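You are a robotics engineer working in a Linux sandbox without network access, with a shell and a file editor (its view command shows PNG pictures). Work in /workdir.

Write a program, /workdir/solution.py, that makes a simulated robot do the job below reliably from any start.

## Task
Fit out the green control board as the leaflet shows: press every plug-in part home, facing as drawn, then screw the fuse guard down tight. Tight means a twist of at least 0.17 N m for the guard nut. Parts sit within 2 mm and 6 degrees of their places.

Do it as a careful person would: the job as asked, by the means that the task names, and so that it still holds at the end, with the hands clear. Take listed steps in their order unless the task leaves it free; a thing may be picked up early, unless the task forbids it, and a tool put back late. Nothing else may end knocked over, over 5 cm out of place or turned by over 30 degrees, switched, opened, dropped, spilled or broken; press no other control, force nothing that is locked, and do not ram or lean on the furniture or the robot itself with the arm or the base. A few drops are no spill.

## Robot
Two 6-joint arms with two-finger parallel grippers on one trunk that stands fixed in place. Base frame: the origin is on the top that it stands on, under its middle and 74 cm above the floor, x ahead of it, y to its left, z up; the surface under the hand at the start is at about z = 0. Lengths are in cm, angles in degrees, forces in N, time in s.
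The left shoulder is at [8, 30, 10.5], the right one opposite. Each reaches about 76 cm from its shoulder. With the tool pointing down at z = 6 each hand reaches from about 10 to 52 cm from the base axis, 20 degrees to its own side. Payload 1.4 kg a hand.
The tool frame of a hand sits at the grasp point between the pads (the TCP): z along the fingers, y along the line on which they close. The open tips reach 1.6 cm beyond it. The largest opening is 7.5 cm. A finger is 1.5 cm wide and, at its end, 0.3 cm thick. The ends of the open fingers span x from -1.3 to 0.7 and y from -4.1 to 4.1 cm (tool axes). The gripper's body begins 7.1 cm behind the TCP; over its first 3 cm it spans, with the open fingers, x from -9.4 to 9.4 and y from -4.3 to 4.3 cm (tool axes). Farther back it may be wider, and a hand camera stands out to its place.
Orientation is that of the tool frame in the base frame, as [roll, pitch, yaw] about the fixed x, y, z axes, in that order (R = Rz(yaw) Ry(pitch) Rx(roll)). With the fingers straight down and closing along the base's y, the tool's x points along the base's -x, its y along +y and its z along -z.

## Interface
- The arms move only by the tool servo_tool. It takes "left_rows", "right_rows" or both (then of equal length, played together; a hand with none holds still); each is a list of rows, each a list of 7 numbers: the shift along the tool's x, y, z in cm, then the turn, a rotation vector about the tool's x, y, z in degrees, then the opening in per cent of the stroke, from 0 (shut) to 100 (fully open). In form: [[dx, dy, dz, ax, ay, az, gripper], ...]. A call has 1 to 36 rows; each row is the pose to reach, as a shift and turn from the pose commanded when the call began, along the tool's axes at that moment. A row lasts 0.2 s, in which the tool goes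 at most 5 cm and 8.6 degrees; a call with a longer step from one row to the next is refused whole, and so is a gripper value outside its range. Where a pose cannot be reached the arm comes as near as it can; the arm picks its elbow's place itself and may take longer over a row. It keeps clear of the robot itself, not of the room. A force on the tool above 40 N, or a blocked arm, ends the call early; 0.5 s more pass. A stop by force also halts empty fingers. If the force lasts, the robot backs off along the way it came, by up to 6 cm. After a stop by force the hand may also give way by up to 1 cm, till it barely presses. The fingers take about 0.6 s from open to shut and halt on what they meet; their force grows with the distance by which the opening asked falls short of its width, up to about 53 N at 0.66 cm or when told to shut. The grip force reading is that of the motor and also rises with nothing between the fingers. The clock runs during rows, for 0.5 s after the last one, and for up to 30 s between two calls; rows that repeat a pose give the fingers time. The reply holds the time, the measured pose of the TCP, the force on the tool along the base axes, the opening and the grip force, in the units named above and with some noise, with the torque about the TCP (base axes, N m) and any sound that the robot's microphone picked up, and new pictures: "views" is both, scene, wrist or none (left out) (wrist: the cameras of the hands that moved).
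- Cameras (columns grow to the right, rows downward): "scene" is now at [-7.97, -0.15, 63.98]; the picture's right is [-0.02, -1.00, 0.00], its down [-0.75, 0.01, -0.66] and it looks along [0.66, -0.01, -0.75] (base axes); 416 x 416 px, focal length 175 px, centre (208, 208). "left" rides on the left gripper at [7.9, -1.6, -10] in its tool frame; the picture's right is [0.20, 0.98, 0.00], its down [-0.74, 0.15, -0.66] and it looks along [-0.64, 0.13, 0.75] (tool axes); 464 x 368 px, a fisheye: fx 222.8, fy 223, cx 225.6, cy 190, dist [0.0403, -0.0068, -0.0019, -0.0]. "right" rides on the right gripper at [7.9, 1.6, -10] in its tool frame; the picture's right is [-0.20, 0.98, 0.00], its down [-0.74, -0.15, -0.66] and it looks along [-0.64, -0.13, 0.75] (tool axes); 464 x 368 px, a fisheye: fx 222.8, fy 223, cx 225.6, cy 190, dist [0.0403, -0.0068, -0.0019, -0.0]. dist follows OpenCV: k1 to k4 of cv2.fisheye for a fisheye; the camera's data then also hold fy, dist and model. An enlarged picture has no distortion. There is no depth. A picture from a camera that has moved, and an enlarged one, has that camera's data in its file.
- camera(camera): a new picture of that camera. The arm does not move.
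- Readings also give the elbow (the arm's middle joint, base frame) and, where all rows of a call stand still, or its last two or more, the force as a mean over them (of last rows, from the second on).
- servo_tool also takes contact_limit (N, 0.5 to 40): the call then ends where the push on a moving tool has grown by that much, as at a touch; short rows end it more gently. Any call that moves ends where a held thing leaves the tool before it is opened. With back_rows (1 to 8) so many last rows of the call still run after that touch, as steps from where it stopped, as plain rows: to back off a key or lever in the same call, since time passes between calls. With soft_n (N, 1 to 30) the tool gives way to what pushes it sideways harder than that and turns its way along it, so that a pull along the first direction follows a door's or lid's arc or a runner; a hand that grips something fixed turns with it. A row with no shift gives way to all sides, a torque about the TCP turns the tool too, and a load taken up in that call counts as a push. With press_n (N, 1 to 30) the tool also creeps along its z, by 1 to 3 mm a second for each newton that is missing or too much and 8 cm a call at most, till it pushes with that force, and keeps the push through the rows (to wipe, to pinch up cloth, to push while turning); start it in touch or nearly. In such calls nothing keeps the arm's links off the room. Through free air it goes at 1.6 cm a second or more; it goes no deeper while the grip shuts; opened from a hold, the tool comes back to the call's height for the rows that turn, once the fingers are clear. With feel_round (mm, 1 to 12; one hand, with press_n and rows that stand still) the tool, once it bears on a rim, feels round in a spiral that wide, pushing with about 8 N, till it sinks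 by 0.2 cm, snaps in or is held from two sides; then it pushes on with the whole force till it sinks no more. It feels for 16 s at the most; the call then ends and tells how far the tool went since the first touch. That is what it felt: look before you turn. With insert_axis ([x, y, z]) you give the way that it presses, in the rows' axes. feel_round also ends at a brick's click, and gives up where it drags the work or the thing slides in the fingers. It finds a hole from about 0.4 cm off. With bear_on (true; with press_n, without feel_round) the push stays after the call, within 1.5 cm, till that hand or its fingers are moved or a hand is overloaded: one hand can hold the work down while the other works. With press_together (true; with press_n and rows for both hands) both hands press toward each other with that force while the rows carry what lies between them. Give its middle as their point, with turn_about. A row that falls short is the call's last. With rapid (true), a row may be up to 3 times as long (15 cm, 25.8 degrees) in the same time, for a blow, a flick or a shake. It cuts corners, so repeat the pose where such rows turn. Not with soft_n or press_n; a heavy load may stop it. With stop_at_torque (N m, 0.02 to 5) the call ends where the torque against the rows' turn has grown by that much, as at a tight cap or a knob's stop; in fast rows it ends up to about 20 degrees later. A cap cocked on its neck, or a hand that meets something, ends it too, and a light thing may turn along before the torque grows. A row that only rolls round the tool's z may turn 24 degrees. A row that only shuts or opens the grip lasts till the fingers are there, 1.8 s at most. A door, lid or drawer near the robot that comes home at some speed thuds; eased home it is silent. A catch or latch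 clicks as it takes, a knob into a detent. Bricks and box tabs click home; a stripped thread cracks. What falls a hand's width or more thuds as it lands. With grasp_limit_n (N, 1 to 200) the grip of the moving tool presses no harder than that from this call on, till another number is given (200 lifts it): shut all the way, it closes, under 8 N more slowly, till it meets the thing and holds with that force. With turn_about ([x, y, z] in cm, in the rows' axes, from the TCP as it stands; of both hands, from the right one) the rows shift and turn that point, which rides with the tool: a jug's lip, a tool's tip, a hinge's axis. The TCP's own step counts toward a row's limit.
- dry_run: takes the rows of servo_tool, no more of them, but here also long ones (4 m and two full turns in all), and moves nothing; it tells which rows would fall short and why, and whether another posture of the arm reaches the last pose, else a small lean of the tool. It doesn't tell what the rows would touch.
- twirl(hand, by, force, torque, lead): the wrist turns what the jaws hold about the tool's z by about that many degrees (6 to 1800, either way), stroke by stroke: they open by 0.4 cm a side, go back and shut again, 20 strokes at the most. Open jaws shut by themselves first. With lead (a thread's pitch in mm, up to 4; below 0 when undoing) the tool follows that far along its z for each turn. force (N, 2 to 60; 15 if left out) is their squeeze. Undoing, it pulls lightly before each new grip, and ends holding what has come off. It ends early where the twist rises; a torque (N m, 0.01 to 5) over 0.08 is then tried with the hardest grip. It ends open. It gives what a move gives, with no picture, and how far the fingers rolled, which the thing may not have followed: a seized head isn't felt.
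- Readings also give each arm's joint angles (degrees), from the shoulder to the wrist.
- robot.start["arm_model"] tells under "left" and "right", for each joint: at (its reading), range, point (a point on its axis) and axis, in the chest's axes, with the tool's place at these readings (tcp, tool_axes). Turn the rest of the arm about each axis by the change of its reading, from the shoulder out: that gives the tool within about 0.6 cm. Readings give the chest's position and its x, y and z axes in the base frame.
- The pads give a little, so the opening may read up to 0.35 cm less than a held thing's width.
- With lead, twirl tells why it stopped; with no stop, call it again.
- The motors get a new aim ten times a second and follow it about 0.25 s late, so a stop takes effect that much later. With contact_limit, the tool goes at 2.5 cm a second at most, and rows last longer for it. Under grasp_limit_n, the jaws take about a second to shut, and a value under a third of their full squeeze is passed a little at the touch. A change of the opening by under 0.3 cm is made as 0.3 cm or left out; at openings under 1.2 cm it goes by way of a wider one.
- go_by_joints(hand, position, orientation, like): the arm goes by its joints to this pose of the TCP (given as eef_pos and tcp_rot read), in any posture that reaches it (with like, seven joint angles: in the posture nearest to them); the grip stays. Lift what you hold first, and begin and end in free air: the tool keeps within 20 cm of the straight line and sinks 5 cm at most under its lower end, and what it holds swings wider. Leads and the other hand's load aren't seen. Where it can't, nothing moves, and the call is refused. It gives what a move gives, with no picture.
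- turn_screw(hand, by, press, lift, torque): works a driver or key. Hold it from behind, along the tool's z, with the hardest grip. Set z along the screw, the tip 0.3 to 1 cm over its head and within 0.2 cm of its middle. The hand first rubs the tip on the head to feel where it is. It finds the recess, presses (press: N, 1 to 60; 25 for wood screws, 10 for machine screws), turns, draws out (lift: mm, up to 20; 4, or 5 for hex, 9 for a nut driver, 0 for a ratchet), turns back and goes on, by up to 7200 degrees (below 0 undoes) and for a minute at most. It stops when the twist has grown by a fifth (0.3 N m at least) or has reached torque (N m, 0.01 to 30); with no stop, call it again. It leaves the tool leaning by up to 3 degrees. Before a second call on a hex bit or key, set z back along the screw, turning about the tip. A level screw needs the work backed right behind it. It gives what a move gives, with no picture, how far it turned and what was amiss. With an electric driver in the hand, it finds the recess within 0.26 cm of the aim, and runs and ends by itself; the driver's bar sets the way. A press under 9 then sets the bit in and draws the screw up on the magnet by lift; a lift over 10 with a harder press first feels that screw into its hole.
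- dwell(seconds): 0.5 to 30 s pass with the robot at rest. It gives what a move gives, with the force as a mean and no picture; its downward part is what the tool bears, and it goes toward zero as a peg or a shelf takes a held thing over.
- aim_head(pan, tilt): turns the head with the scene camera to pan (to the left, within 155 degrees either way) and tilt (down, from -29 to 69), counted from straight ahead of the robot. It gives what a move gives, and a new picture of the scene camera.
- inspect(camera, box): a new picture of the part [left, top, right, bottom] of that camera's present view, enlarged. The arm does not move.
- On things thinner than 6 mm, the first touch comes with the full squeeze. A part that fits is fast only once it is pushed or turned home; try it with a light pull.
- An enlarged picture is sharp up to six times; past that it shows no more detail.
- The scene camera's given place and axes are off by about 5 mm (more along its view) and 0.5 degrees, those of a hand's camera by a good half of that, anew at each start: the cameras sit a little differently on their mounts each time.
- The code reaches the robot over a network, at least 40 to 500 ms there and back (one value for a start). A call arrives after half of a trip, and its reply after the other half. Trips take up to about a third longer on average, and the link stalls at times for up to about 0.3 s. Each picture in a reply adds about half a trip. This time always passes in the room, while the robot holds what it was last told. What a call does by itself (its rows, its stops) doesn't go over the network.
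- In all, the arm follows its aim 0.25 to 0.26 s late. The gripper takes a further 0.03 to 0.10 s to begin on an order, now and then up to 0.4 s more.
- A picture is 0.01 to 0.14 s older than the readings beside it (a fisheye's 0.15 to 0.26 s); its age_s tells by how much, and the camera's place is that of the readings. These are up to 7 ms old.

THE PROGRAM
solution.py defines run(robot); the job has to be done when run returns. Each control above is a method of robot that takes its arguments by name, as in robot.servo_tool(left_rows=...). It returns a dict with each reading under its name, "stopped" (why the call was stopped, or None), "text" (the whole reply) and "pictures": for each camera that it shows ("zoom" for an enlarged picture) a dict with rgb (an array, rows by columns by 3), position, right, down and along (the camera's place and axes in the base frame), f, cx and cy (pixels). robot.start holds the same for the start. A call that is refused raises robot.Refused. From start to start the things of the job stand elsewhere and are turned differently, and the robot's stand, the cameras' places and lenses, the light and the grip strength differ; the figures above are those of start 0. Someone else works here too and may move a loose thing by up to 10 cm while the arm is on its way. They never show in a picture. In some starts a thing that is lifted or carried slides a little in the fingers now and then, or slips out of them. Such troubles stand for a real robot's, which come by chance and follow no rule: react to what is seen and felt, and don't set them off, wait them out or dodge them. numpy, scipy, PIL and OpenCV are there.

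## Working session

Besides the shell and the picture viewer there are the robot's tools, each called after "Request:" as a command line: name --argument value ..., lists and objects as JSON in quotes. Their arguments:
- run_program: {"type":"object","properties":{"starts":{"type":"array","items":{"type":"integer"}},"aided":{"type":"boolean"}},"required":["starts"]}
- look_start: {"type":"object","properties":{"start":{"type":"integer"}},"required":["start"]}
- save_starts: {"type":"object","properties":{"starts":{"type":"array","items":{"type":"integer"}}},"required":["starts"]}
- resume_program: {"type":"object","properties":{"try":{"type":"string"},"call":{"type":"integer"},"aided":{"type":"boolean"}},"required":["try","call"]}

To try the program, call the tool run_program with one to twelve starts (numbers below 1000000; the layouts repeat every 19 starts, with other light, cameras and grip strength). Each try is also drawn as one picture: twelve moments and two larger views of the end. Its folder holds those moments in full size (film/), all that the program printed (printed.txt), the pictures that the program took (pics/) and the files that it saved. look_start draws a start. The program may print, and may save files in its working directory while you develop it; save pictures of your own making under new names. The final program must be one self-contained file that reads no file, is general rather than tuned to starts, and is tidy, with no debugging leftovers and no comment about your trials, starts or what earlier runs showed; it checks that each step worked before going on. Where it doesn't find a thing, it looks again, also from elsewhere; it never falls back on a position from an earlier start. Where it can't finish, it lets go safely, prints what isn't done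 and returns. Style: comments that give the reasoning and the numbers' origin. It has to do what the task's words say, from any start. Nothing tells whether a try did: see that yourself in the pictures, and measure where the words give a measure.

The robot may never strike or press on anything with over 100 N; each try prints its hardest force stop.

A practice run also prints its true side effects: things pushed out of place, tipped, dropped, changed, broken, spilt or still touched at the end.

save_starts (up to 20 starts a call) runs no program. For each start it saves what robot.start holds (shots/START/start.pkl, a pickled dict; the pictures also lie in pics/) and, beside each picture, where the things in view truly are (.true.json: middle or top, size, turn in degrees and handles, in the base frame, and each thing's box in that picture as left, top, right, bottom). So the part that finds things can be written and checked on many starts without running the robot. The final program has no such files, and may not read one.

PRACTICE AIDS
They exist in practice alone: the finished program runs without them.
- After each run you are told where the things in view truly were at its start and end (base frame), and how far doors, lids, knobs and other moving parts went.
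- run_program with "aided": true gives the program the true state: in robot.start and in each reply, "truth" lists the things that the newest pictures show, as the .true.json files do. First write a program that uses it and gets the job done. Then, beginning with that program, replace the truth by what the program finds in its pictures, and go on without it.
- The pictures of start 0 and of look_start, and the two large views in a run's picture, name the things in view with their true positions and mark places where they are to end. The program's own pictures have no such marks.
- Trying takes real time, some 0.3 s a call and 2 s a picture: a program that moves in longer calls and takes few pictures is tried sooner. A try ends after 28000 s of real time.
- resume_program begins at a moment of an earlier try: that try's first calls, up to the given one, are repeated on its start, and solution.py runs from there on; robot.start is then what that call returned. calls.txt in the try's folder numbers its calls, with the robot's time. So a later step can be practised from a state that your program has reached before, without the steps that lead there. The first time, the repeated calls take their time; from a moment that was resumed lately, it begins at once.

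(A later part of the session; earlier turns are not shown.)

```bash
cd /workdir; ls; wc -l src/*.py dev/*.py
```

```text
__pycache__
dev
mont.py
pics
runs
shots
solution.py
src
start0
tmp
  181 src/a_geometry.py
   63 src/b_colours.py
  100 src/c_models.py
  335 src/d_vision.py
   64 src/e_arms.py
  162 src/f_table.py
   39 dev/adjust.py
  101 dev/base.py
   25 dev/c1.py
   31 dev/eng.py
    6 dev/f1.py
   22 dev/f2.py
   27 dev/f3.py
   12 dev/f4.py
   15 dev/k1.py
   64 dev/models0.py
   46 dev/rig0.py
   36 dev/s1.py
   13 dev/showlog.py
   11 dev/sv.py
   14 dev/t1.py
   37 dev/t10.py
   15 dev/t2.py
   16 dev/t3.py
   27 dev/t4.py
   11 dev/t5.py
   21 dev/t6.py
   24 dev/t7.py
   32 dev/t8.py
   31 dev/t9.py
   11 dev/tr.py
    7 dev/v1.py
   26 dev/v2.py
    6 dev/v3.py
   11 dev/v4.py
 1642 total
```

```bash
cd /workdir; cat src/a_geometry.py src/b_colours.py src/c_models.py
```

```text
from functools import cached_property, lru_cache

import cv2
import numpy as np
from numpy.lib.stride_tricks import sliding_window_view
from scipy.linalg import block_diag
from scipy.optimize import least_squares
from scipy.spatial import ConvexHull
from scipy.spatial.transform import Rotation

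cv2.setNumThreads(1)


# ----------------------------------------------------------------------------------------------
# Poses: 4 x 4 matrices, lengths in cm, angles in degrees
# ----------------------------------------------------------------------------------------------

X, Y, Z = np.eye(3)


def pose(rotation=None, place=(0, 0, 0)):
    """A pose, or many of them, from rotation matrices and places."""
    rotation = np.eye(3) if rotation is None else rotation
    out = np.zeros(np.broadcast_shapes(rotation.shape[:-2], np.shape(place)[:-1]) + (4, 4))
    out[..., :3, :3], out[..., :3, 3], out[..., 3, 3] = rotation, place, 1
    return out


def shift(x=0.0, y=0.0, z=0.0):
    return pose(None, (x, y, z))


def spin(vector):
    """The rotation matrix of a rotation vector in degrees."""
    return cv2.Rodrigues(np.radians(np.asarray(vector, float)))[0]


def turn(vector):
    return pose(spin(vector))


def spin_of(matrix):
    """The rotation vector, in degrees, of a rotation matrix or a pose."""
    return Rotation.from_matrix(matrix[..., :3, :3]).as_rotvec(degrees=True)


def inverse(frame):
    return np.linalg.inv(frame)


def carry(frame, points):
    """Points from a frame into the outer one; with many frames, the points for each."""
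    origin = frame[:3, 3] if frame.ndim == 2 else frame[..., None, :3, 3]
    return np.asarray(points, float) @ np.swapaxes(frame[..., :3, :3], -1, -2) + origin


def norm(vectors):
    return np.linalg.norm(vectors, axis=-1)


def unit(vectors):
    vectors = np.asarray(vectors, float)
    return vectors / (norm(vectors)[..., None] + 1e-12)


def angle(a, b):
    return float(np.degrees(np.arccos(np.clip(unit(a) @ unit(b), -1, 1))))


def gap(a, b):
    """Distance and angle between two poses."""
    return norm(a[..., :3, 3] - b[..., :3, 3]), norm(spin_of(inverse(a) @ b))


def swing(a, b):
    """The shortest rotation that takes direction a to direction b."""
    axis = np.cross(a, b)
    if norm(axis) < 1e-9:
        axis = np.cross(a, X if abs(unit(a)[0]) < 0.9 else Y)
    return spin(unit(axis) * angle(a, b))


def turned_about(frame, rotation, point):
    """The pose after a rotation, in the outer axes, about a point."""
    return pose(rotation, point - rotation @ point) @ frame


# ----------------------------------------------------------------------------------------------
# Shapes: every thing is a union of convex solids, which serves both for pictures and for contact
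# ----------------------------------------------------------------------------------------------

class Solid:
    """The convex hull of some corners, made of one stuff; its edges may be rounded."""

    def __init__(self, corners, stuff, radius=0.0):
        self.corners, self.stuff, self.radius = np.array(corners, float), stuff, radius
        equations = ConvexHull(self.corners).equations
        self.planes = equations[np.unique(equations.round(5) + 0.0, axis=0, return_index=True)[1]]
        on = np.abs(self.corners @ self.planes[:, :3].T + self.planes[:, 3]) < 1e-4
        faces = np.argwhere(np.triu(on.T.astype(int) @ on, 1) == 2)
        self.edges = np.array([[*np.flatnonzero(on[:, a] & on[:, b]), a, b] for a, b in faces])


def box(stuff, size, z, at=(0, 0), radius=0.0):
    """A box of this size in x and y, between two heights."""
    return Solid([(at[0] + i * size[0] / 2, at[1] + j * size[1] / 2, k)
                  for i in (-1, 1) for j in (-1, 1) for k in z], stuff, radius)


def rod(stuff, diameter, z, at=(0, 0), sides=16):
    """An upright cylinder, as a prism of the same mean width."""
    r = diameter * np.pi / (2 * sides * np.sin(np.pi / sides))
    return Solid([(at[0] + r * np.cos(a), at[1] + r * np.sin(a), k)
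                  for a in np.arange(sides) * 2 * np.pi / sides for k in z], stuff)


class Shape:
    def __init__(self, solids, alike=()):
        """alike: the turns about its middle that leave it as it is."""
        self.solids = solids
        faces = np.cumsum([0] + [len(s.planes) for s in solids])
        corners = np.cumsum([0] + [len(s.corners) for s in solids])
        self.first = faces[:-1]
        self.planes = np.vstack([s.planes for s in solids])
        self.corners = np.vstack([s.corners for s in solids])
        self.stuff = np.repeat([STUFF_INDEX[s.stuff] for s in solids], np.diff(faces))
        self.radius = np.repeat([s.radius for s in solids], np.diff(faces))
        self.edges = np.vstack([s.edges + [c, c, f, f] for s, c, f in zip(solids, corners, faces)])
        self.low, self.high = self.corners.min(0), self.corners.max(0)
        self.middle = (self.low + self.high) / 2
        self.reach = norm(self.corners - self.middle).max()
        self.alike = np.array([turned_about(np.eye(4), r, self.middle) for r in (np.eye(3), *alike)])

    def cast(self, origin, rays):
        """Distance along each ray to the first face that it meets, and that face (-1: none)."""
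        distance, face = np.full(len(rays), np.inf), np.full(len(rays), -1)
        rays = rays.astype(np.float32)
        to_middle = self.middle - origin
        near = np.flatnonzero(to_middle @ to_middle - (rays @ to_middle) ** 2 < self.reach ** 2)
        if not len(near):
            return distance, face
        slope = self.planes[:, :3].astype(np.float32) @ rays[near].T
        slope[np.abs(slope) < 1e-7] = 1e-7
        cross = (-(self.planes[:, :3] @ origin + self.planes[:, 3])).astype(np.float32)[:, None] / slope
        enter, leave = np.where(slope < 0, cross, -np.inf), np.where(slope > 0, cross, np.inf)
        for first, solid in zip(self.first, self.solids):
            rows = slice(first, first + len(solid.planes))
            t = enter[rows].max(0)
            hit = np.flatnonzero((t > 0) & (t <= leave[rows].min(0)) & (t < distance[near]))
            if len(hit):
                distance[near[hit]] = t[hit]
                face[near[hit]] = first + enter[rows][:, hit].argmax(0)
        return distance, face

    def differ(self, a, b):
        """The angle between two poses, as far as it shows."""
        traces = (a[:3, :3] * (b @ self.alike)[:, :3, :3]).sum((1, 2))
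        return np.degrees(np.arccos(np.clip((traces.max() - 1) / 2, -1, 1)))

    def clearance(self, points):
        """How far each point lies outside (below 0: inside). Near corners it errs on the safe side."""
        heights = self.planes[:, :3].astype(np.float32) @ points.T.astype(np.float32)
        heights += self.planes[:, 3:].astype(np.float32)
        return np.min([heights[f:f + len(s.planes)].max(0) for f, s in zip(self.first, self.solids)], 0)

    def skin(self, spacing):
        """Points along the edges and over the faces, about this far apart."""
        points = []
        for solid in self.solids:
            for a, b in solid.corners[solid.edges[:, :2]]:
                points.append(np.linspace(a, b, int(norm(b - a) / spacing) + 2))
            for plane in solid.planes:
                rim = solid.corners[np.abs(solid.corners @ plane[:3] + plane[3]) < 1e-4]
                axes = swing(Z, plane[:3])[:, :2]
                flat = (rim - rim[0]) @ axes
                grid = np.meshgrid(*[np.arange(a + spacing, b, spacing) for a, b in zip(flat.min(0), flat.max(0))])
                grid = rim[0] + np.stack(grid, -1).reshape(-1, 2) @ axes.T
                points.append(grid[(grid @ solid.planes[:, :3].T + solid.planes[:, 3]).max(1) < 1e-4])
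        points = np.vstack(points)
        points = points[self.clearance(points) > -0.02]
        return points[np.unique(np.round(points / (0.6 * spacing)), axis=0, return_index=True)[1]]


# ----------------------------------------------------------------------------------------------
# Colours
# ----------------------------------------------------------------------------------------------

# The ranges hold the pixels of each stuff in sun and shade, as measured in pictures of the parts.
STUFFS = {
    # hue, its spread, saturation from, to, brightness from, to
    "mat": (0, None, 0.0, 0.16, 0.48, 1.40),
    "bench": (41, 4, 0.30, 0.60, 0.90, 2.00),
    "black": (0, None, 0.0, 0.30, 0.05, 0.48),
    "finger": (0, None, 0.0, 0.32, 0.10, 0.70),
    "white": (0, None, 0.0, 0.26, 0.62, 2.10),
    "steel": (0, None, 0.0, 0.26, 0.35, 2.20),
    "hole": (0, None, 0.0, 0.85, 0.05, 1.30),
    "print": (0, None, 0.0, 0.60, 0.05, 2.00),
    "pcb": (142, 6, 0.32, 0.87, 0.24, 1.15),
    "green": (130, 5, 0.57, 0.80, 0.35, 1.55),
    "yellow": (49, 4, 0.72, 0.96, 0.50, 2.00),
    "orange": (24, 4.5, 0.78, 0.97, 0.50, 2.10),
    "blue": (217, 4.5, 0.66, 0.90, 0.33, 1.80),
    "red": (3, 3.5, 0.62, 0.92, 0.42, 1.90),
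    "purple": (275, 9, 0.45, 0.82, 0.12, 1.25),
    "brass": (38, 5, 0.55, 0.92, 0.12, 1.60),
    "pins": (38, 6, 0.50, 0.92, 0.15, 1.60),
    "wood": (30, 4, 0.35, 0.58, 0.35, 1.50),
    "amber": (29, 4, 0.58, 0.78, 0.70, 1.70),
    "cream": (38, 8, 0.15, 0.42, 0.60, 1.80),
    "pink": (355, 12, 0.12, 0.40, 0.60, 1.90),
}
STUFF_INDEX = {name: i for i, name in enumerate(STUFFS)}
MAT = STUFF_INDEX["mat"]
STUFF_TABLE = np.array([[1e4 if v is None else v for v in row] for row in STUFFS.values()], np.float32)
# A row of pins or a line of print lets what is behind it show, and has no sharp outline.
PATCHY = np.isin(list(STUFFS), ["pins", "print"])


def tint(rgb):
    """Hue, saturation and brightness of colours that are scaled so that the mat is (1, 1, 1)."""
    high, low = rgb.max(-1), rgb.min(-1)
    hue = cv2.cvtColor(rgb.reshape(-1, 1, 3), cv2.COLOR_RGB2HSV)[..., 0].reshape(high.shape)
    return hue, (high - low) / (high + 0.06), high + 0.02


def likeness(tints, stuff):
    """How well the colours go with one stuff, or an array of stuffs: 0 at best, else below."""
    hue, saturation, brightness = tints
    mean, spread, pale, rich, dark, bright = np.moveaxis(STUFF_TABLE[stuff], -1, 0)
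    grain = 0.025 / brightness
    off = (hue - mean + 180) % 360 - 180
    miss = off ** 2 / (spread ** 2 + (50 * grain / (saturation + 0.02)) ** 2)
    miss += (saturation - np.clip(saturation, pale, rich)) ** 2 / (0.035 ** 2 + grain ** 2)
    miss += (np.log(brightness / np.clip(brightness, dark, bright)) / 0.13) ** 2
    return -0.5 * miss


def evidence(rgb, stuffs, behind):
    """From -1 to 1, for each stuff and colour: is it that, rather than the mat or the stuff behind?"""
    tints = tint(rgb)
    ground = np.exp(np.maximum(likeness(tints, MAT), likeness(tints, np.maximum(behind, MAT))))
    out = np.exp([likeness(tints, stuff) for stuff in stuffs]) * (2 - ground) - 1
    return np.array([np.where(PATCHY[stuff], np.maximum(o, -0.1), o) for stuff, o in zip(stuffs, out)])


# ----------------------------------------------------------------------------------------------
# The things of the job, as measured in close pictures. Each part's frame has the board's axes when
# it faces as the leaflet draws it (x to the right, y away, z up) and its origin on its underside.
# ----------------------------------------------------------------------------------------------

PINS = (-0.82, 0)
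TURNS = [spin(a * Z) for a in range(15, 360, 15)]


def fuse(colour):
    blades = [box("steel", (0.08, 0.8), PINS, (0, y)) for y in (-0.82, 0.82)]
    return Shape([box(colour, (0.9, 2.9), (0, 2.11), radius=0.12), *blades], [spin(180 * Z)])


def plug():
    def ring(a):
        return [(r * np.cos(a), y, 1.79 + r * np.sin(a))
                for r, y in [0.73, 0] + 0.23 * np.array([(np.cos(b), np.sin(b)) for b in np.arange(6) * np.pi / 3])]
    loop = [Solid(ring(a) + ring(a + np.pi / 4), "red") for a in np.arange(4) * np.pi / 4]
    return Shape([box("red", (2.6, 1.4), (0, 1.77), radius=0.14), *loop,
                  box("steel", (0.08, 0.64), PINS, (-0.6, 0)), box("steel", (0.64, 0.08), PINS, (0.6, 0))])


def guard():
    arc = [0.5 * np.array([np.cos(a), np.sin(a)]) + (9.5, 1.6) for a in np.arange(4) * np.pi / 6]
    plate = Solid([(i * x, j * y, z) for x, y in arc for i in (-1, 1) for j in (-1, 1) for z in (0, 0.4)], "amber")
    return Shape([plate, *[rod("hole", 0.76, (-0.01, 0.41), (x, 0), 12) for x, _ in STUDS]], [spin(180 * Z)])


STUDS = [(-8.72, 5.0), (8.72, 5.0)]
PCB_TOP, SOCKET_TOP, STUD_TOP = 1.44, 2.4, 6.0
PARTS = {
    **{f"{colour} fuse": fuse(colour) for colour in ("yellow", "green", "orange", "blue")},
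    "driver": Shape([box("black", (1.82, 2.11), (0, 0.38)), box("purple", (2.0, 2.6), (0.38, 0.55)),
                     box("purple", (1.6, 1.7), (0.55, 1.83), (0, 0.25)),
                     box("white", (1.47, 0.48), (0.55, 0.71), (0, -0.98), 0.05),
                     *[box("pins", (0.08, 1.9), PINS, (x, 0)) for x in (-0.76, 0.76)]]),
    "relay": Shape([box("black", (2.8, 2.8), (0, 2.5), radius=0.12), box("white", (2.46, 0.5), (2.5, 2.51), (0, -1)),
                    box("print", (2.0, 1.4), (2.5, 2.51), (0, 0.25)), box("brass", (0.64, 0.08), PINS, (0, 0.82)),
                    *[box("brass", (0.08, 0.64), PINS, at) for at in ((0, -0.85), (-0.85, 0), (0.85, 0))]]),
    "arming plug": plug(),
    "radio": Shape([box("white", (3.4, 2.2), (0, 1.5), radius=0.14), rod("black", 0.43, (1.5, 2.94), (1.24, 0.68), 12),
                    box("pins", (2.0, 0.08), PINS, (0, 0.5)), box("pins", (0.55, 0.08), PINS, (-0.8, -0.6))]),
    "processor": Shape([box("black", (4.35, 1.85), (0, 0.69)), box("blue", (5.57, 2.2), (0.69, 0.86)),
                        box("steel", (2.0, 1.6), (0.86, 1.19), (1.2, 0), 0.04),
                        box("black", (0.8, 0.8), (0.86, 0.96), (-0.7, 0)),
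                        box("steel", (1.25, 1.08), (0.86, 1.42), (-2.26, 0), 0.1),
                        *[box("pins", (4.0, 0.08), PINS, (0, y)) for y in (-0.76, 0.76)]]),
    "standoff": Shape([rod("white", 1.3, (0, 3.4)), rod("hole", 0.64, (-0.01, 3.41), sides=12)],
                      TURNS + [r @ spin(180 * X) for r in (np.eye(3), *TURNS)]),
    "guard": guard(),
    "nut": Shape([rod("brass", 2.3, (0.5, 1.5), sides=20), rod("brass", 1.3, (0, 0.5)),
                  rod("hole", 0.66, (-0.01, 1.51), sides=12)], TURNS),
}

# The sockets in the order of the leaflet's steps: part, place on the board, size.
SOCKETS = [("yellow fuse", (-5.4, 5), (1.4, 3.3)), ("green fuse", (-1.8, 5), (1.4, 3.3)),
           ("orange fuse", (1.8, 5), (1.4, 3.3)), ("blue fuse", (5.4, 5), (1.4, 3.3)),
           *[("driver", (x, -0.2), (2.2, 2.6)) for x in (-8.8, -4.6, -0.4)],
           *[("relay", (x, -0.2), (3.0, 3.0)) for x in (4.0, 8.8)],
           ("arming plug", (7.6, -5.4), (2.8, 1.6)), ("radio", (0.8, -5.4), (3.4, 2.2)),
           ("processor", (-6.6, -5.4), (4.8, 2.2))]
# Then the standoffs stand on the board, the guard on them and the nuts on the guard.
STEPS = ([(name, shift(*at, SOCKET_TOP)) for name, at, _ in SOCKETS]
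         + [("standoff", shift(*at, PCB_TOP)) for at in STUDS] + [("guard", shift(0, STUDS[0][1], PCB_TOP + 3.4))]
         + [("nut", shift(*at, PCB_TOP + 3.8)) for at in STUDS])

FIXTURES = {
    "board": Shape([box("steel", (26, 17.2), (0, 0.6), radius=0.1), box("pcb", (22, 16.4), (PCB_TOP - 0.16, PCB_TOP)),
                    *[box("black", size, (PCB_TOP, SOCKET_TOP), at) for _, at, size in SOCKETS],
                    *[box(name.split()[0], (2.62, 2.82), (PCB_TOP, PCB_TOP + 0.01), at) for name, at, _ in SOCKETS[:4]],
                    # A stud's shank mirrors the board; only its thread shows an outline.
                    *[rod("print", 0.6, (PCB_TOP, 5), at, 8) for at in STUDS],
                    *[rod("steel", 0.6, (5, STUD_TOP), at, 12) for at in STUDS],
                    *[rod("print", 0.54, (PCB_TOP, 2.14), at, 6)
                      for at in ((-2.2, -4), (-2.2, -6.6), (4.4, -4.6), (4.4, -6.2))]]),
    "rack": Shape([box("wood", (19.6, 22.4), (0, 1.1)),
                   *[box("pink", np.add(size, 0.45), (1.1, 2.1), at) for (_, _, size), at in zip(SOCKETS, [
                       (-6.7, 8.55), (-2.23, 8.55), (2.23, 8.55), (6.7, 8.55), (-6.08, 2.85), (0, 2.85), (6.08, 2.85),
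                       (-6.28, -2.85), (0, -2.85), (6.28, -2.85), (4.55, -8.55), (-4.55, -8.55)])]]),
    "tray": Shape([box("wood", (21, 15), (0, 1.1)), *[box("cream", (1, 6), (1.1, 2.1), (x, 3.7)) for x in (-5.6, 5.6)],
                   *[rod("cream", 0.55, (1.1, 2.3), (x, -3.9), 8) for x in (-7.3, -2.3)]]),
}

# A finger's sections, from pictures by the other hand: z, its back edge in x, and its inner and
# outer face beyond half the opening. Its front edge is straight.
FIN = np.array([(1.58, -0.53, 0.03, 0.30), (0.9, -1.17, 0.03, 0.44), (-0.2, -2.16, 0.05, 0.60),
                (-2.2, -3.97, 0.18, 1.15), (-3.7, -5.37, 0.27, 1.83), (-5.2, -9.3, 0.34, 2.38), (-6.4, -9.6, 0.4, 2.46)])
FIN_FRONT, TIP, STROKE = 0.53, 1.58, 7.5


@lru_cache(None)
def fingers(opening):
    solids = []
    for side in (-1, 1):
        rings = [[(x, side * (opening / 2 + y), z) for x in (FIN_FRONT, back) for y in faces] for z, back, *faces in FIN]
        solids += [Solid(a + b, "finger") for a, b in zip(rings, rings[1:])]
    return Shape(solids)
```

```bash
cd /workdir; cat src/d_vision.py
```

```text
# ----------------------------------------------------------------------------------------------
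# Fitting shapes to pictures
# ----------------------------------------------------------------------------------------------

class View:
    """An enlarged (pinhole) picture, the pose of its camera and the colour of the mat in it."""

    def __init__(self, picture, camera, grey):
        self.camera, self.f = camera, picture["f"]
        self.centre = np.array([picture["cx"], picture["cy"]]) - 0.5
        self.rgb = cv2.GaussianBlur(picture["rgb"].astype(np.float32), (0, 0), 0.7) / np.float32(grey)
        self.size = np.array(self.rgb.shape[1::-1])
        # The root evens out the contrast of edges between dark and between bright things.
        self.tone = np.sqrt(self.rgb + 0.03)

    @property
    def eye(self):
        return self.camera[:3, 3]

    def project(self, points):
        local = (points - self.eye) @ self.camera[:3, :3]
        return self.f * local[..., :2] / np.maximum(local[..., 2:], 0.5) + self.centre

    def rays(self, pixels):
        flat = (np.asarray(pixels, float) - self.centre) / self.f
        return unit(np.concatenate([flat, np.ones_like(flat[..., :1])], -1)) @ self.camera[:3, :3].T

    def inside(self, pixels, margin=0):
        return ((pixels >= margin) & (pixels <= self.size - 1 - margin)).all(-1)

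    def scale(self, point):
        """Pixels per cm at a point."""
        return self.f / max((point - self.eye) @ self.camera[:3, 2], 1.0)

    def on_level(self, pixels, height=0.0):
        """Where the rays of these pixels meet a level plane."""
        rays = self.rays(pixels)
        return self.eye + rays * (height - self.eye[2]) / np.minimum(rays[..., 2:], -0.01)

    def cast(self, pixels, things):
        """For each pixel: distance, thing, face and stuff of what it shows (-1 for none)."""
        rays = self.rays(pixels)
        distance = np.full(len(rays), np.inf)
        which, face, stuff = np.full((3, len(rays)), -1)
        for i, (shape, frame) in enumerate(things):
            d, f = shape.cast(carry(inverse(frame), self.eye), rays @ frame[:3, :3])
            nearer = d < distance
            distance[nearer], which[nearer], face[nearer] = d[nearer], i, f[nearer]
            stuff[nearer] = shape.stuff[f[nearer]]
        return distance, which, face, stuff


def sample(image, pixels):
    """The image at these points, between its pixels."""
    pixels = pixels.astype(np.float32)
    flat = pixels.reshape(len(pixels), -1, 2)
    out = cv2.remap(image, flat[..., 0], flat[..., 1], cv2.INTER_LINEAR, borderMode=cv2.BORDER_REPLICATE)
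    return out.reshape(pixels.shape[:-1] + image.shape[2:])


class Outline:
    """Points on those edges of a shape that a view shows, with the stuff to either side."""

    def __init__(self, view, shape, frame, others=(), spacing=7.0):
        self.view = view
        eye = carry(inverse(frame), view.eye)
        front = shape.planes[:, :3] @ eye + shape.planes[:, 3] > 0
        edges = shape.edges[front[shape.edges[:, 2:]].any(1)]
        normals = shape.planes[edges[:, 2:], :3]
        rim = ~front[edges[:, 2:]].all(1)
        # The facets of a cylinder meet at a small angle and show only as its outline.
        keep = rim | ((normals[:, 0] * normals[:, 1]).sum(1) < 0.8)
        edges, normals, rim = edges[keep], normals[keep], rim[keep]
        ends = view.project(carry(frame, shape.corners[edges[:, :2]]))
        count = np.minimum(norm(ends[:, 1] - ends[:, 0]) / spacing + 0.6, 150).astype(int)
        which = np.repeat(np.arange(len(edges)), count)
        along = (np.arange(len(which)) - np.repeat(np.cumsum(count) - count, count) + 0.5) / count[which]
        edges, normals, rim = edges[which], normals[which], rim[which]
        start, run = shape.corners[edges[:, 0]], shape.corners[edges[:, 1]] - shape.corners[edges[:, 0]]
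        points, radius = start + along[:, None] * run, shape.radius[edges[:, 2]]
        pixels = view.project(carry(frame, points))
        keep = view.inside(pixels, 4) & (np.minimum(along, 1 - along) * norm(run) >= radius)
        keep &= (carry(frame, points) - view.eye) @ view.camera[:3, 2] > 2
        edges, normals, rim, points, radius, pixels, run, along = (
            a[keep] for a in (edges, normals, rim, points, radius, pixels, run, along))
        tangent = unit(view.project(carry(frame, points + 0.01 * unit(run))) - pixels)
        across = tangent[:, ::-1] * [1, -1]
        # What lies a little to each side tells whether the edge shows, and between which stuffs.
        sides = np.concatenate([pixels - 1.3 * across, pixels + 1.3 * across])
        distance, thing, face, stuff = (a.reshape(2, -1) for a in view.cast(sides, [(shape, frame), *others]))
        own = (thing == 0) & ((face == edges[:, 2]) | (face == edges[:, 3]))
        own |= (thing == 0) & (np.abs(distance - norm(points - eye)) < 0.12)
        hidden = (distance < norm(points - eye) - 0.4) & ~own
        alike = (thing == 0).all(0) & (stuff[0] == stuff[1])
        flush = alike & ((shape.planes[face[0], :3] * shape.planes[face[1], :3]).sum(1) > 0.8)
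        keep = own.any(0) & ~hidden.any(0) & ~flush & ~PATCHY[shape.stuff[edges[:, 2]]]
        # A rounded edge shows inside the sharp one: where the ray grazes it, or halfway round.
        outward = normals.sum(1)
        graze = unit(np.cross(run, points - eye))
        graze *= np.sign((graze * outward).sum(1))[:, None]
        self.inset = (radius[:, None] * (np.where(rim[:, None], graze, unit(outward)) - outward))[keep]
        self.points, self.across = points[keep] + self.inset, across[keep]
        self.stuff = np.where(PATCHY[stuff], -1, stuff)[:, keep]
        self.edges, self.along, self.run = edges[keep], along[keep], unit(run[keep])
        self.weight = np.where(stuff[0] == stuff[1], np.where(radius > 0, 0.25, 0.4), 1.0)[keep]
        self.weight[(PATCHY[stuff] & (stuff >= 0)).any(0)[keep]] *= 0.3

    def seek(self, frame, reach):
        """Search across each edge, this many pixels to either side, for the likeliest step in colour."""
        view = self.view
        pixels = view.project(carry(frame, self.points))
        steps = np.arange(-int(reach) - 4, int(reach) + 5)
        line = pixels[:, None] + steps[:, None] * self.across[:, None]
        aside = 1.5 * self.across[:, None, ::-1] * [1, -1]
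        tone = (sample(view.tone, line - aside) + sample(view.tone, line) + sample(view.tone, line + aside)) / 3
        step = norm(tone[:, 2:] - tone[:, :-2])
        left, step, right = step[:, 2:-4], step[:, 3:-3], step[:, 4:-2]
        tints = tint(np.maximum(tone ** 2 - 0.03, 0))
        fit = 0
        for side, (near, far) in enumerate([(slice(1, -7), slice(7, -1)), (slice(7, -1), slice(1, -7))]):
            known = self.stuff[side] >= 0
            like = np.maximum(likeness(tints, self.stuff[side][:, None]), -3)
            # Where nothing is known behind an outline, the stuff should at least end there.
            ends = (self.stuff[1 - side] < 0)[:, None] * -0.4 * (like[:, far] + 3)
            fit = fit + known[:, None] * (like[:, near] + ends)
        steps = steps[4:-4]
        score = np.log(np.minimum(step, 0.25) + 0.01) + fit - 1.5 * (steps / reach) ** 2
        score[(step < left) | (step < right) | (step < 0.014) | ~view.inside(line[:, 4:-4], 2)] = -np.inf
        best = np.arange(len(score)), score.argmax(1)
        bend = left[best] - 2 * step[best] + right[best]
        offset = steps[best[1]] + np.clip(0.5 * (left[best] - right[best]) / np.minimum(bend, -1e-6), -0.5, 0.5)
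        self.found = pixels + offset[:, None] * self.across
        self.trust = np.isfinite(score[best]) * np.minimum(step[best] / 0.05, 1) * np.exp(0.6 * fit[best])

    def misses(self, frame):
        return ((self.found - self.view.project(carry(frame, self.points))) * self.across).sum(1)

    def borne(self, frame):
        """From 0 to 1: how well the picture bears each point out."""
        return np.minimum(2 * self.trust, 1) * np.exp(-(self.misses(frame) / 2.0) ** 2)

    def slopes(self, frame, pivot):
        """How each point moves across its edge for a shift (cm) and a turn (degrees) about the pivot."""
        view, points = self.view, carry(frame, self.points)
        local = (points - view.eye) @ view.camera[:3, :3]
        deep = -(self.across * local[:, :2]).sum(1) / local[:, 2]
        pull = np.column_stack([self.across, deep]) * (view.f / local[:, 2:]) @ view.camera[:3, :3].T
        return np.hstack([pull, np.radians(np.cross(points - pivot, pull))])


class Fit:
    """The pose of a shape that best explains the edges in some views.

    The search starts reach (cm) wide and narrows to about a pixel. The guess also acts as a prior,
    with these spreads (cm, degrees) along the given axes. With slack (cm), each view may see the
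    shape that much shifted, as the arm's place is known no better. support is the share of the
    shape's edges that the views bear out.
    """

    def __init__(self, views, shape, guess, others=(), reach=0.3, spread=(1, 1, 1, 15, 15, 15), axes=None,
                 pivot=None, slack=1e-4, spacing=7.0):
        frame, nudges = guess, np.zeros((len(views), 3))
        pivot = shape.middle if pivot is None else carry(inverse(guess), pivot)
        whiten = np.kron(np.eye(2), (np.eye(3) if axes is None else axes).T) / np.array(spread, float)[:, None]
        normal = prior = block_diag(whiten.T @ whiten, np.eye(nudges.size) / slack ** 2)
        widest = [max(reach * view.scale(carry(guess, pivot)), 3) for view in views]
        stages = 2 + int(np.log(max(widest) / 2.5) / np.log(1.8) + 0.3)
        for reaches in np.geomspace(widest, np.full(len(views), 2.5), stages):
            outlines = [Outline(v, shape, shift(*n) @ frame, others, spacing) for v, n in zip(views, nudges)]
            seen = [(i, outline) for i, outline in enumerate(outlines) if len(outline.points)]
            for i, outline in seen:
                outline.seek(shift(*nudges[i]) @ frame, reaches[i])
            for narrowing in (0.6, 0.4, 0.28):
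                point = carry(frame, pivot)
                drift = np.r_[point - carry(guess, pivot), spin_of(frame[:3, :3] @ guess[:3, :3].T), nudges.ravel()]
                normal, pull = prior.copy(), -prior @ drift
                for i, outline in seen:
                    miss, width = outline.misses(shift(*nudges[i]) @ frame), narrowing * reaches[i]
                    slopes = outline.slopes(frame, point)
                    slopes = np.hstack([slopes, np.kron(np.eye(len(views))[i], slopes[:, :3])])
                    # Neighbours on an edge err alike, so each counts as if it were good to 1.5 pixels only.
                    w = outline.weight * outline.trust / (1 + (miss / width) ** 2) ** 2 / max(1.5, 0.4 * width) ** 2
                    normal += slopes.T * w @ slopes
                    pull += slopes.T @ (w * miss)
                step = np.linalg.solve(normal, pull)
                frame = shift(*step[:3]) @ turned_about(frame, spin(step[3:6]), point)
                nudges += step[6:].reshape(-1, 3)
        self.views, self.shape, self.others = views, shape, others
        self.frame, self.frames = frame, [shift(*nudge) @ frame for nudge in nudges]
        self.covariance = np.linalg.inv(normal)[:6, :6]
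        self.count = sum(outline.weight @ outline.borne(self.frames[i]) for i, outline in seen)
        self.support = self.count / (sum(outline.weight.sum() for _, outline in seen) + 3)

    @cached_property
    def merit(self):
        """What speaks for the pose, in square cm a view: colours and edges that show, less those that don't."""
        total = 0.0
        for view, frame in zip(self.views, self.frames):
            middle = carry(frame, self.shape.middle)
            axes = swing(view.camera[:3, 2], middle - view.eye) @ view.camera[:3, :2]
            pixels = view.project(middle + grid(int(self.shape.reach / 0.04), 0.08).reshape(-1, 2) @ axes.T)
            distance, _, _, stuff = view.cast(pixels, [(self.shape, frame)])
            pixels, distance, stuff = (a[(stuff >= 0) & view.inside(pixels, 2)] for a in (pixels, distance, stuff))
            beyond, _, _, behind = view.cast(pixels, self.others)
            shown = distance < beyond + 0.3
            if shown.any():
                total += 0.08 ** 2 * evidence(sample(view.rgb, pixels[shown]), [stuff[shown]], behind[shown]).sum()
            outline = Outline(view, self.shape, frame, self.others, 0.08 * view.scale(middle))
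            if len(outline.points):
                outline.seek(frame, 3)
                total += 0.08 * 0.3 * outline.weight @ (outline.borne(frame) - 0.3)
        return total / len(self.views)


def grid(count, step):
    """A square of points about 0, as rows by columns by (x, y)."""
    line = (np.arange(count) - (count - 1) / 2) * step
    return np.stack(np.meshgrid(line, line), -1)


def edge_field(image, contrast):
    """Each edge as (cos, sin) of twice its direction, so that crossing edges cancel."""
    gx, gy = (cv2.Sobel(image, cv2.CV_32F, *d, scale=1 / 8) for d in ((1, 0), (0, 1)))
    strength = (gx * gx + gy * gy).sum(-1, keepdims=True)
    return np.stack([(gx * gx - gy * gy).sum(-1), 2 * (gx * gy).sum(-1)], -1) / (strength + contrast ** 2)


class Gallery:
    """Coarse pictures of a shape from all round, to find its pose where nothing is known of it."""

    CELL, FINE, SIDES, ROLLS = 0.2, 3, 200, 24

    def __init__(self, shape):
        self.shape, self.stuffs = shape, np.unique(shape.stuff)
        self.cells = int(2 * shape.reach / self.CELL) + 1
        k = np.arange(self.SIDES) + 0.5
        height, around = 1 - 2 * k / self.SIDES, k * np.pi * (3 - np.sqrt(5))
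        flat = np.sqrt(1 - height ** 2)
        self.cameras = [swing(Z, d) for d in np.c_[flat * np.cos(around), flat * np.sin(around), height]]
        size = self.cells * self.FINE
        rays = unit(np.dstack([grid(size, self.CELL / self.FINE), np.full((size, size), 18.0)]).reshape(-1, 3))
        pictures = []
        for camera in self.cameras:
            face = shape.cast(shape.middle - 18.0 * camera[:, 2], rays @ camera.T)[1].reshape(size, size)
            cover = ((shape.stuff[face][..., None] == self.stuffs) & (face >= 0)[..., None]).astype(np.float32)
            sharp = cover[..., ~PATCHY[self.stuffs]]
            shading = (0.15 * shape.planes[face, :3] * sharp.sum(-1, keepdims=True)).astype(np.float32)
            edges = edge_field(cv2.GaussianBlur(np.dstack([sharp, shading]), (0, 0), 0.8), 0.12)
            pictures.append(self.shrunk(np.dstack([cover, edges])).ravel())
        self.pictures = np.array(pictures)

    def shrunk(self, image):
        size = len(image) // self.FINE
        return image.reshape(size, self.FINE, size, self.FINE, -1).mean((1, 3))

    def guesses(self, view, place, span, others, count):
        """The best few distinct poses, with the shape's middle within span of a place."""
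        camera = swing(view.camera[:3, 2], place - view.eye) @ view.camera[:3, :3]
        stride, steps = 1, int(span / self.CELL)
        if steps > 5:
            stride, steps = 2, steps // 2
        size = (self.cells + 2 * steps * stride) * self.FINE
        pitch, wide = self.CELL / self.FINE, int(size * 1.42) // 2 * 2
        pixels = view.project(place + grid(wide, pitch) @ camera[:, :2].T)
        blur = max(0.4 * pitch * view.scale(place), 0.1)
        rgb = sample(cv2.GaussianBlur(view.rgb, (0, 0), blur), pixels)
        distance, _, _, behind = (np.kron(a.reshape(wide // 2, -1), np.ones((2, 2), int))
                                  for a in view.cast(pixels[::2, ::2].reshape(-1, 2), others))
        hidden = distance < norm(place - view.eye) - 1.2
        clear = view.inside(pixels, 2) & (cv2.dilate(hidden.astype(np.uint8), np.ones((5, 5))) == 0)
        # An edge counts three times as much as a cell of the right colour.
        edges = 3 * edge_field(np.sqrt(rgb + 0.03), 0.025)
        field = np.dstack([*evidence(rgb, self.stuffs, behind), edges]) * clear[..., None]
        field = [np.ascontiguousarray(f, np.float32) for f in np.moveaxis(field, -1, 0)]
        found = []
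        for roll in np.arange(self.ROLLS) * 360 / self.ROLLS:
            points = grid(size, 1) @ spin(roll * Z)[:2, :2].T + (wide - 1) / 2
            turned = self.shrunk(np.dstack([sample(f, points) for f in field]))
            turned[..., -2:] = turned[..., -2:] @ spin(2 * roll * Z)[:2, :2]
            windows = sliding_window_view(turned, (self.cells, self.cells), (0, 1))[::stride, ::stride]
            scores = self.pictures @ np.moveaxis(windows, 2, -1).reshape(-1, self.pictures.shape[1]).T
            offsets = grid(2 * steps + 1, stride * self.CELL).reshape(-1, 2)[scores.argmax(1)]
            found += [(score, side, roll, offset) for side, (score, offset) in enumerate(zip(scores.max(1), offsets))]
        frames = []
        for _, side, roll, offset in sorted(found, key=lambda f: -f[0])[:40 * count]:
            rolled = camera @ spin(roll * Z)
            frame = pose(rolled @ self.cameras[side].T, place + rolled[:, :2] @ offset) @ shift(*-self.shape.middle)
            if all(self.shape.differ(frame, other) > 24 for other in frames):
                frames.append(frame)
                if len(frames) == count:
                    break
        return frames


@lru_cache(None)
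def gallery(shape):
    return Gallery(shape)


def recognise(views, shape, place, span, others, seeds=(), count=8, slack=1e-4, depth=1.5):
    """The best fit of a shape whose middle lies within span of a place, however it is turned."""
    guesses = [*seeds, *[frame for view in views for frame in gallery(shape).guesses(view, place, span, others, count)]]
    fits = [Fit(views, shape, guess, others, 0.3 if len(views) == 1 else 0.5, (1.5, 1.5, depth, 20, 20, 20),
                swing(Z, place - views[0].eye), slack=slack, spacing=max(0.15 * views[0].scale(place), 2.5))
            for guess in guesses]
    return max(fits, key=lambda fit: fit.merit)


def find_flat(view, shape, stuffs, others, around=(35, 0), span=(40, 80), yaws=range(0, 360, 5)):
    """The pose of a big thing that lies flat, by laying its top view over that of the table."""
    cell, cells = 0.4, int(2 * shape.reach / 0.4) + 8
    height = shape.solids[0].corners[:, 2].max()
    spots = grid(cells, cell).reshape(-1, 2)
    face = shape.cast(200 * Z, unit(np.c_[spots, np.full(len(spots), height - 200)]))[1].reshape(cells, cells)
    # Round the thing its main stuff has to end, or any large patch of that colour would do.
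    rim = (cv2.dilate((face >= 0).astype(np.uint8), np.ones((9, 9))) > 0) & (face < 0)
    tops = [((shape.stuff[face] == STUFF_INDEX[group[0]]) & (face >= 0)).astype(np.float32) for group in stuffs]
    tops[0] -= rim
    axes = [np.arange(a - s - cells * cell / 2, a + s + cells * cell / 2, cell) for a, s in zip(around, span)]
    points = np.stack(np.meshgrid(*axes, [height]), -1)[:, :, 0]
    pixels = view.project(points)
    shown = view.inside(pixels) & (view.cast(pixels.reshape(-1, 2), others)[1] < 0).reshape(pixels.shape[:2])
    tints = tint(sample(view.rgb, pixels))
    maps = [np.float32(shown * (np.exp(np.max([likeness(tints, STUFF_INDEX[s]) for s in group], 0)) - 0.4))
            for group in stuffs]
    best = -np.inf, None
    for yaw in yaws:
        spots = grid(cells, 1) @ spin(yaw * Z)[:2, :2] + (cells - 1) / 2
        scores = sum(cv2.matchTemplate(seen, sample(top, spots), cv2.TM_CCORR) for seen, top in zip(maps, tops))
        if scores.max() > best[0]:
            row, column = np.unravel_index(scores.argmax(), scores.shape)
            best = scores.max(), pose(spin(yaw * Z), (*points[row, column, :2] + (cells - 1) * cell / 2, 0))
    return best[1]
```

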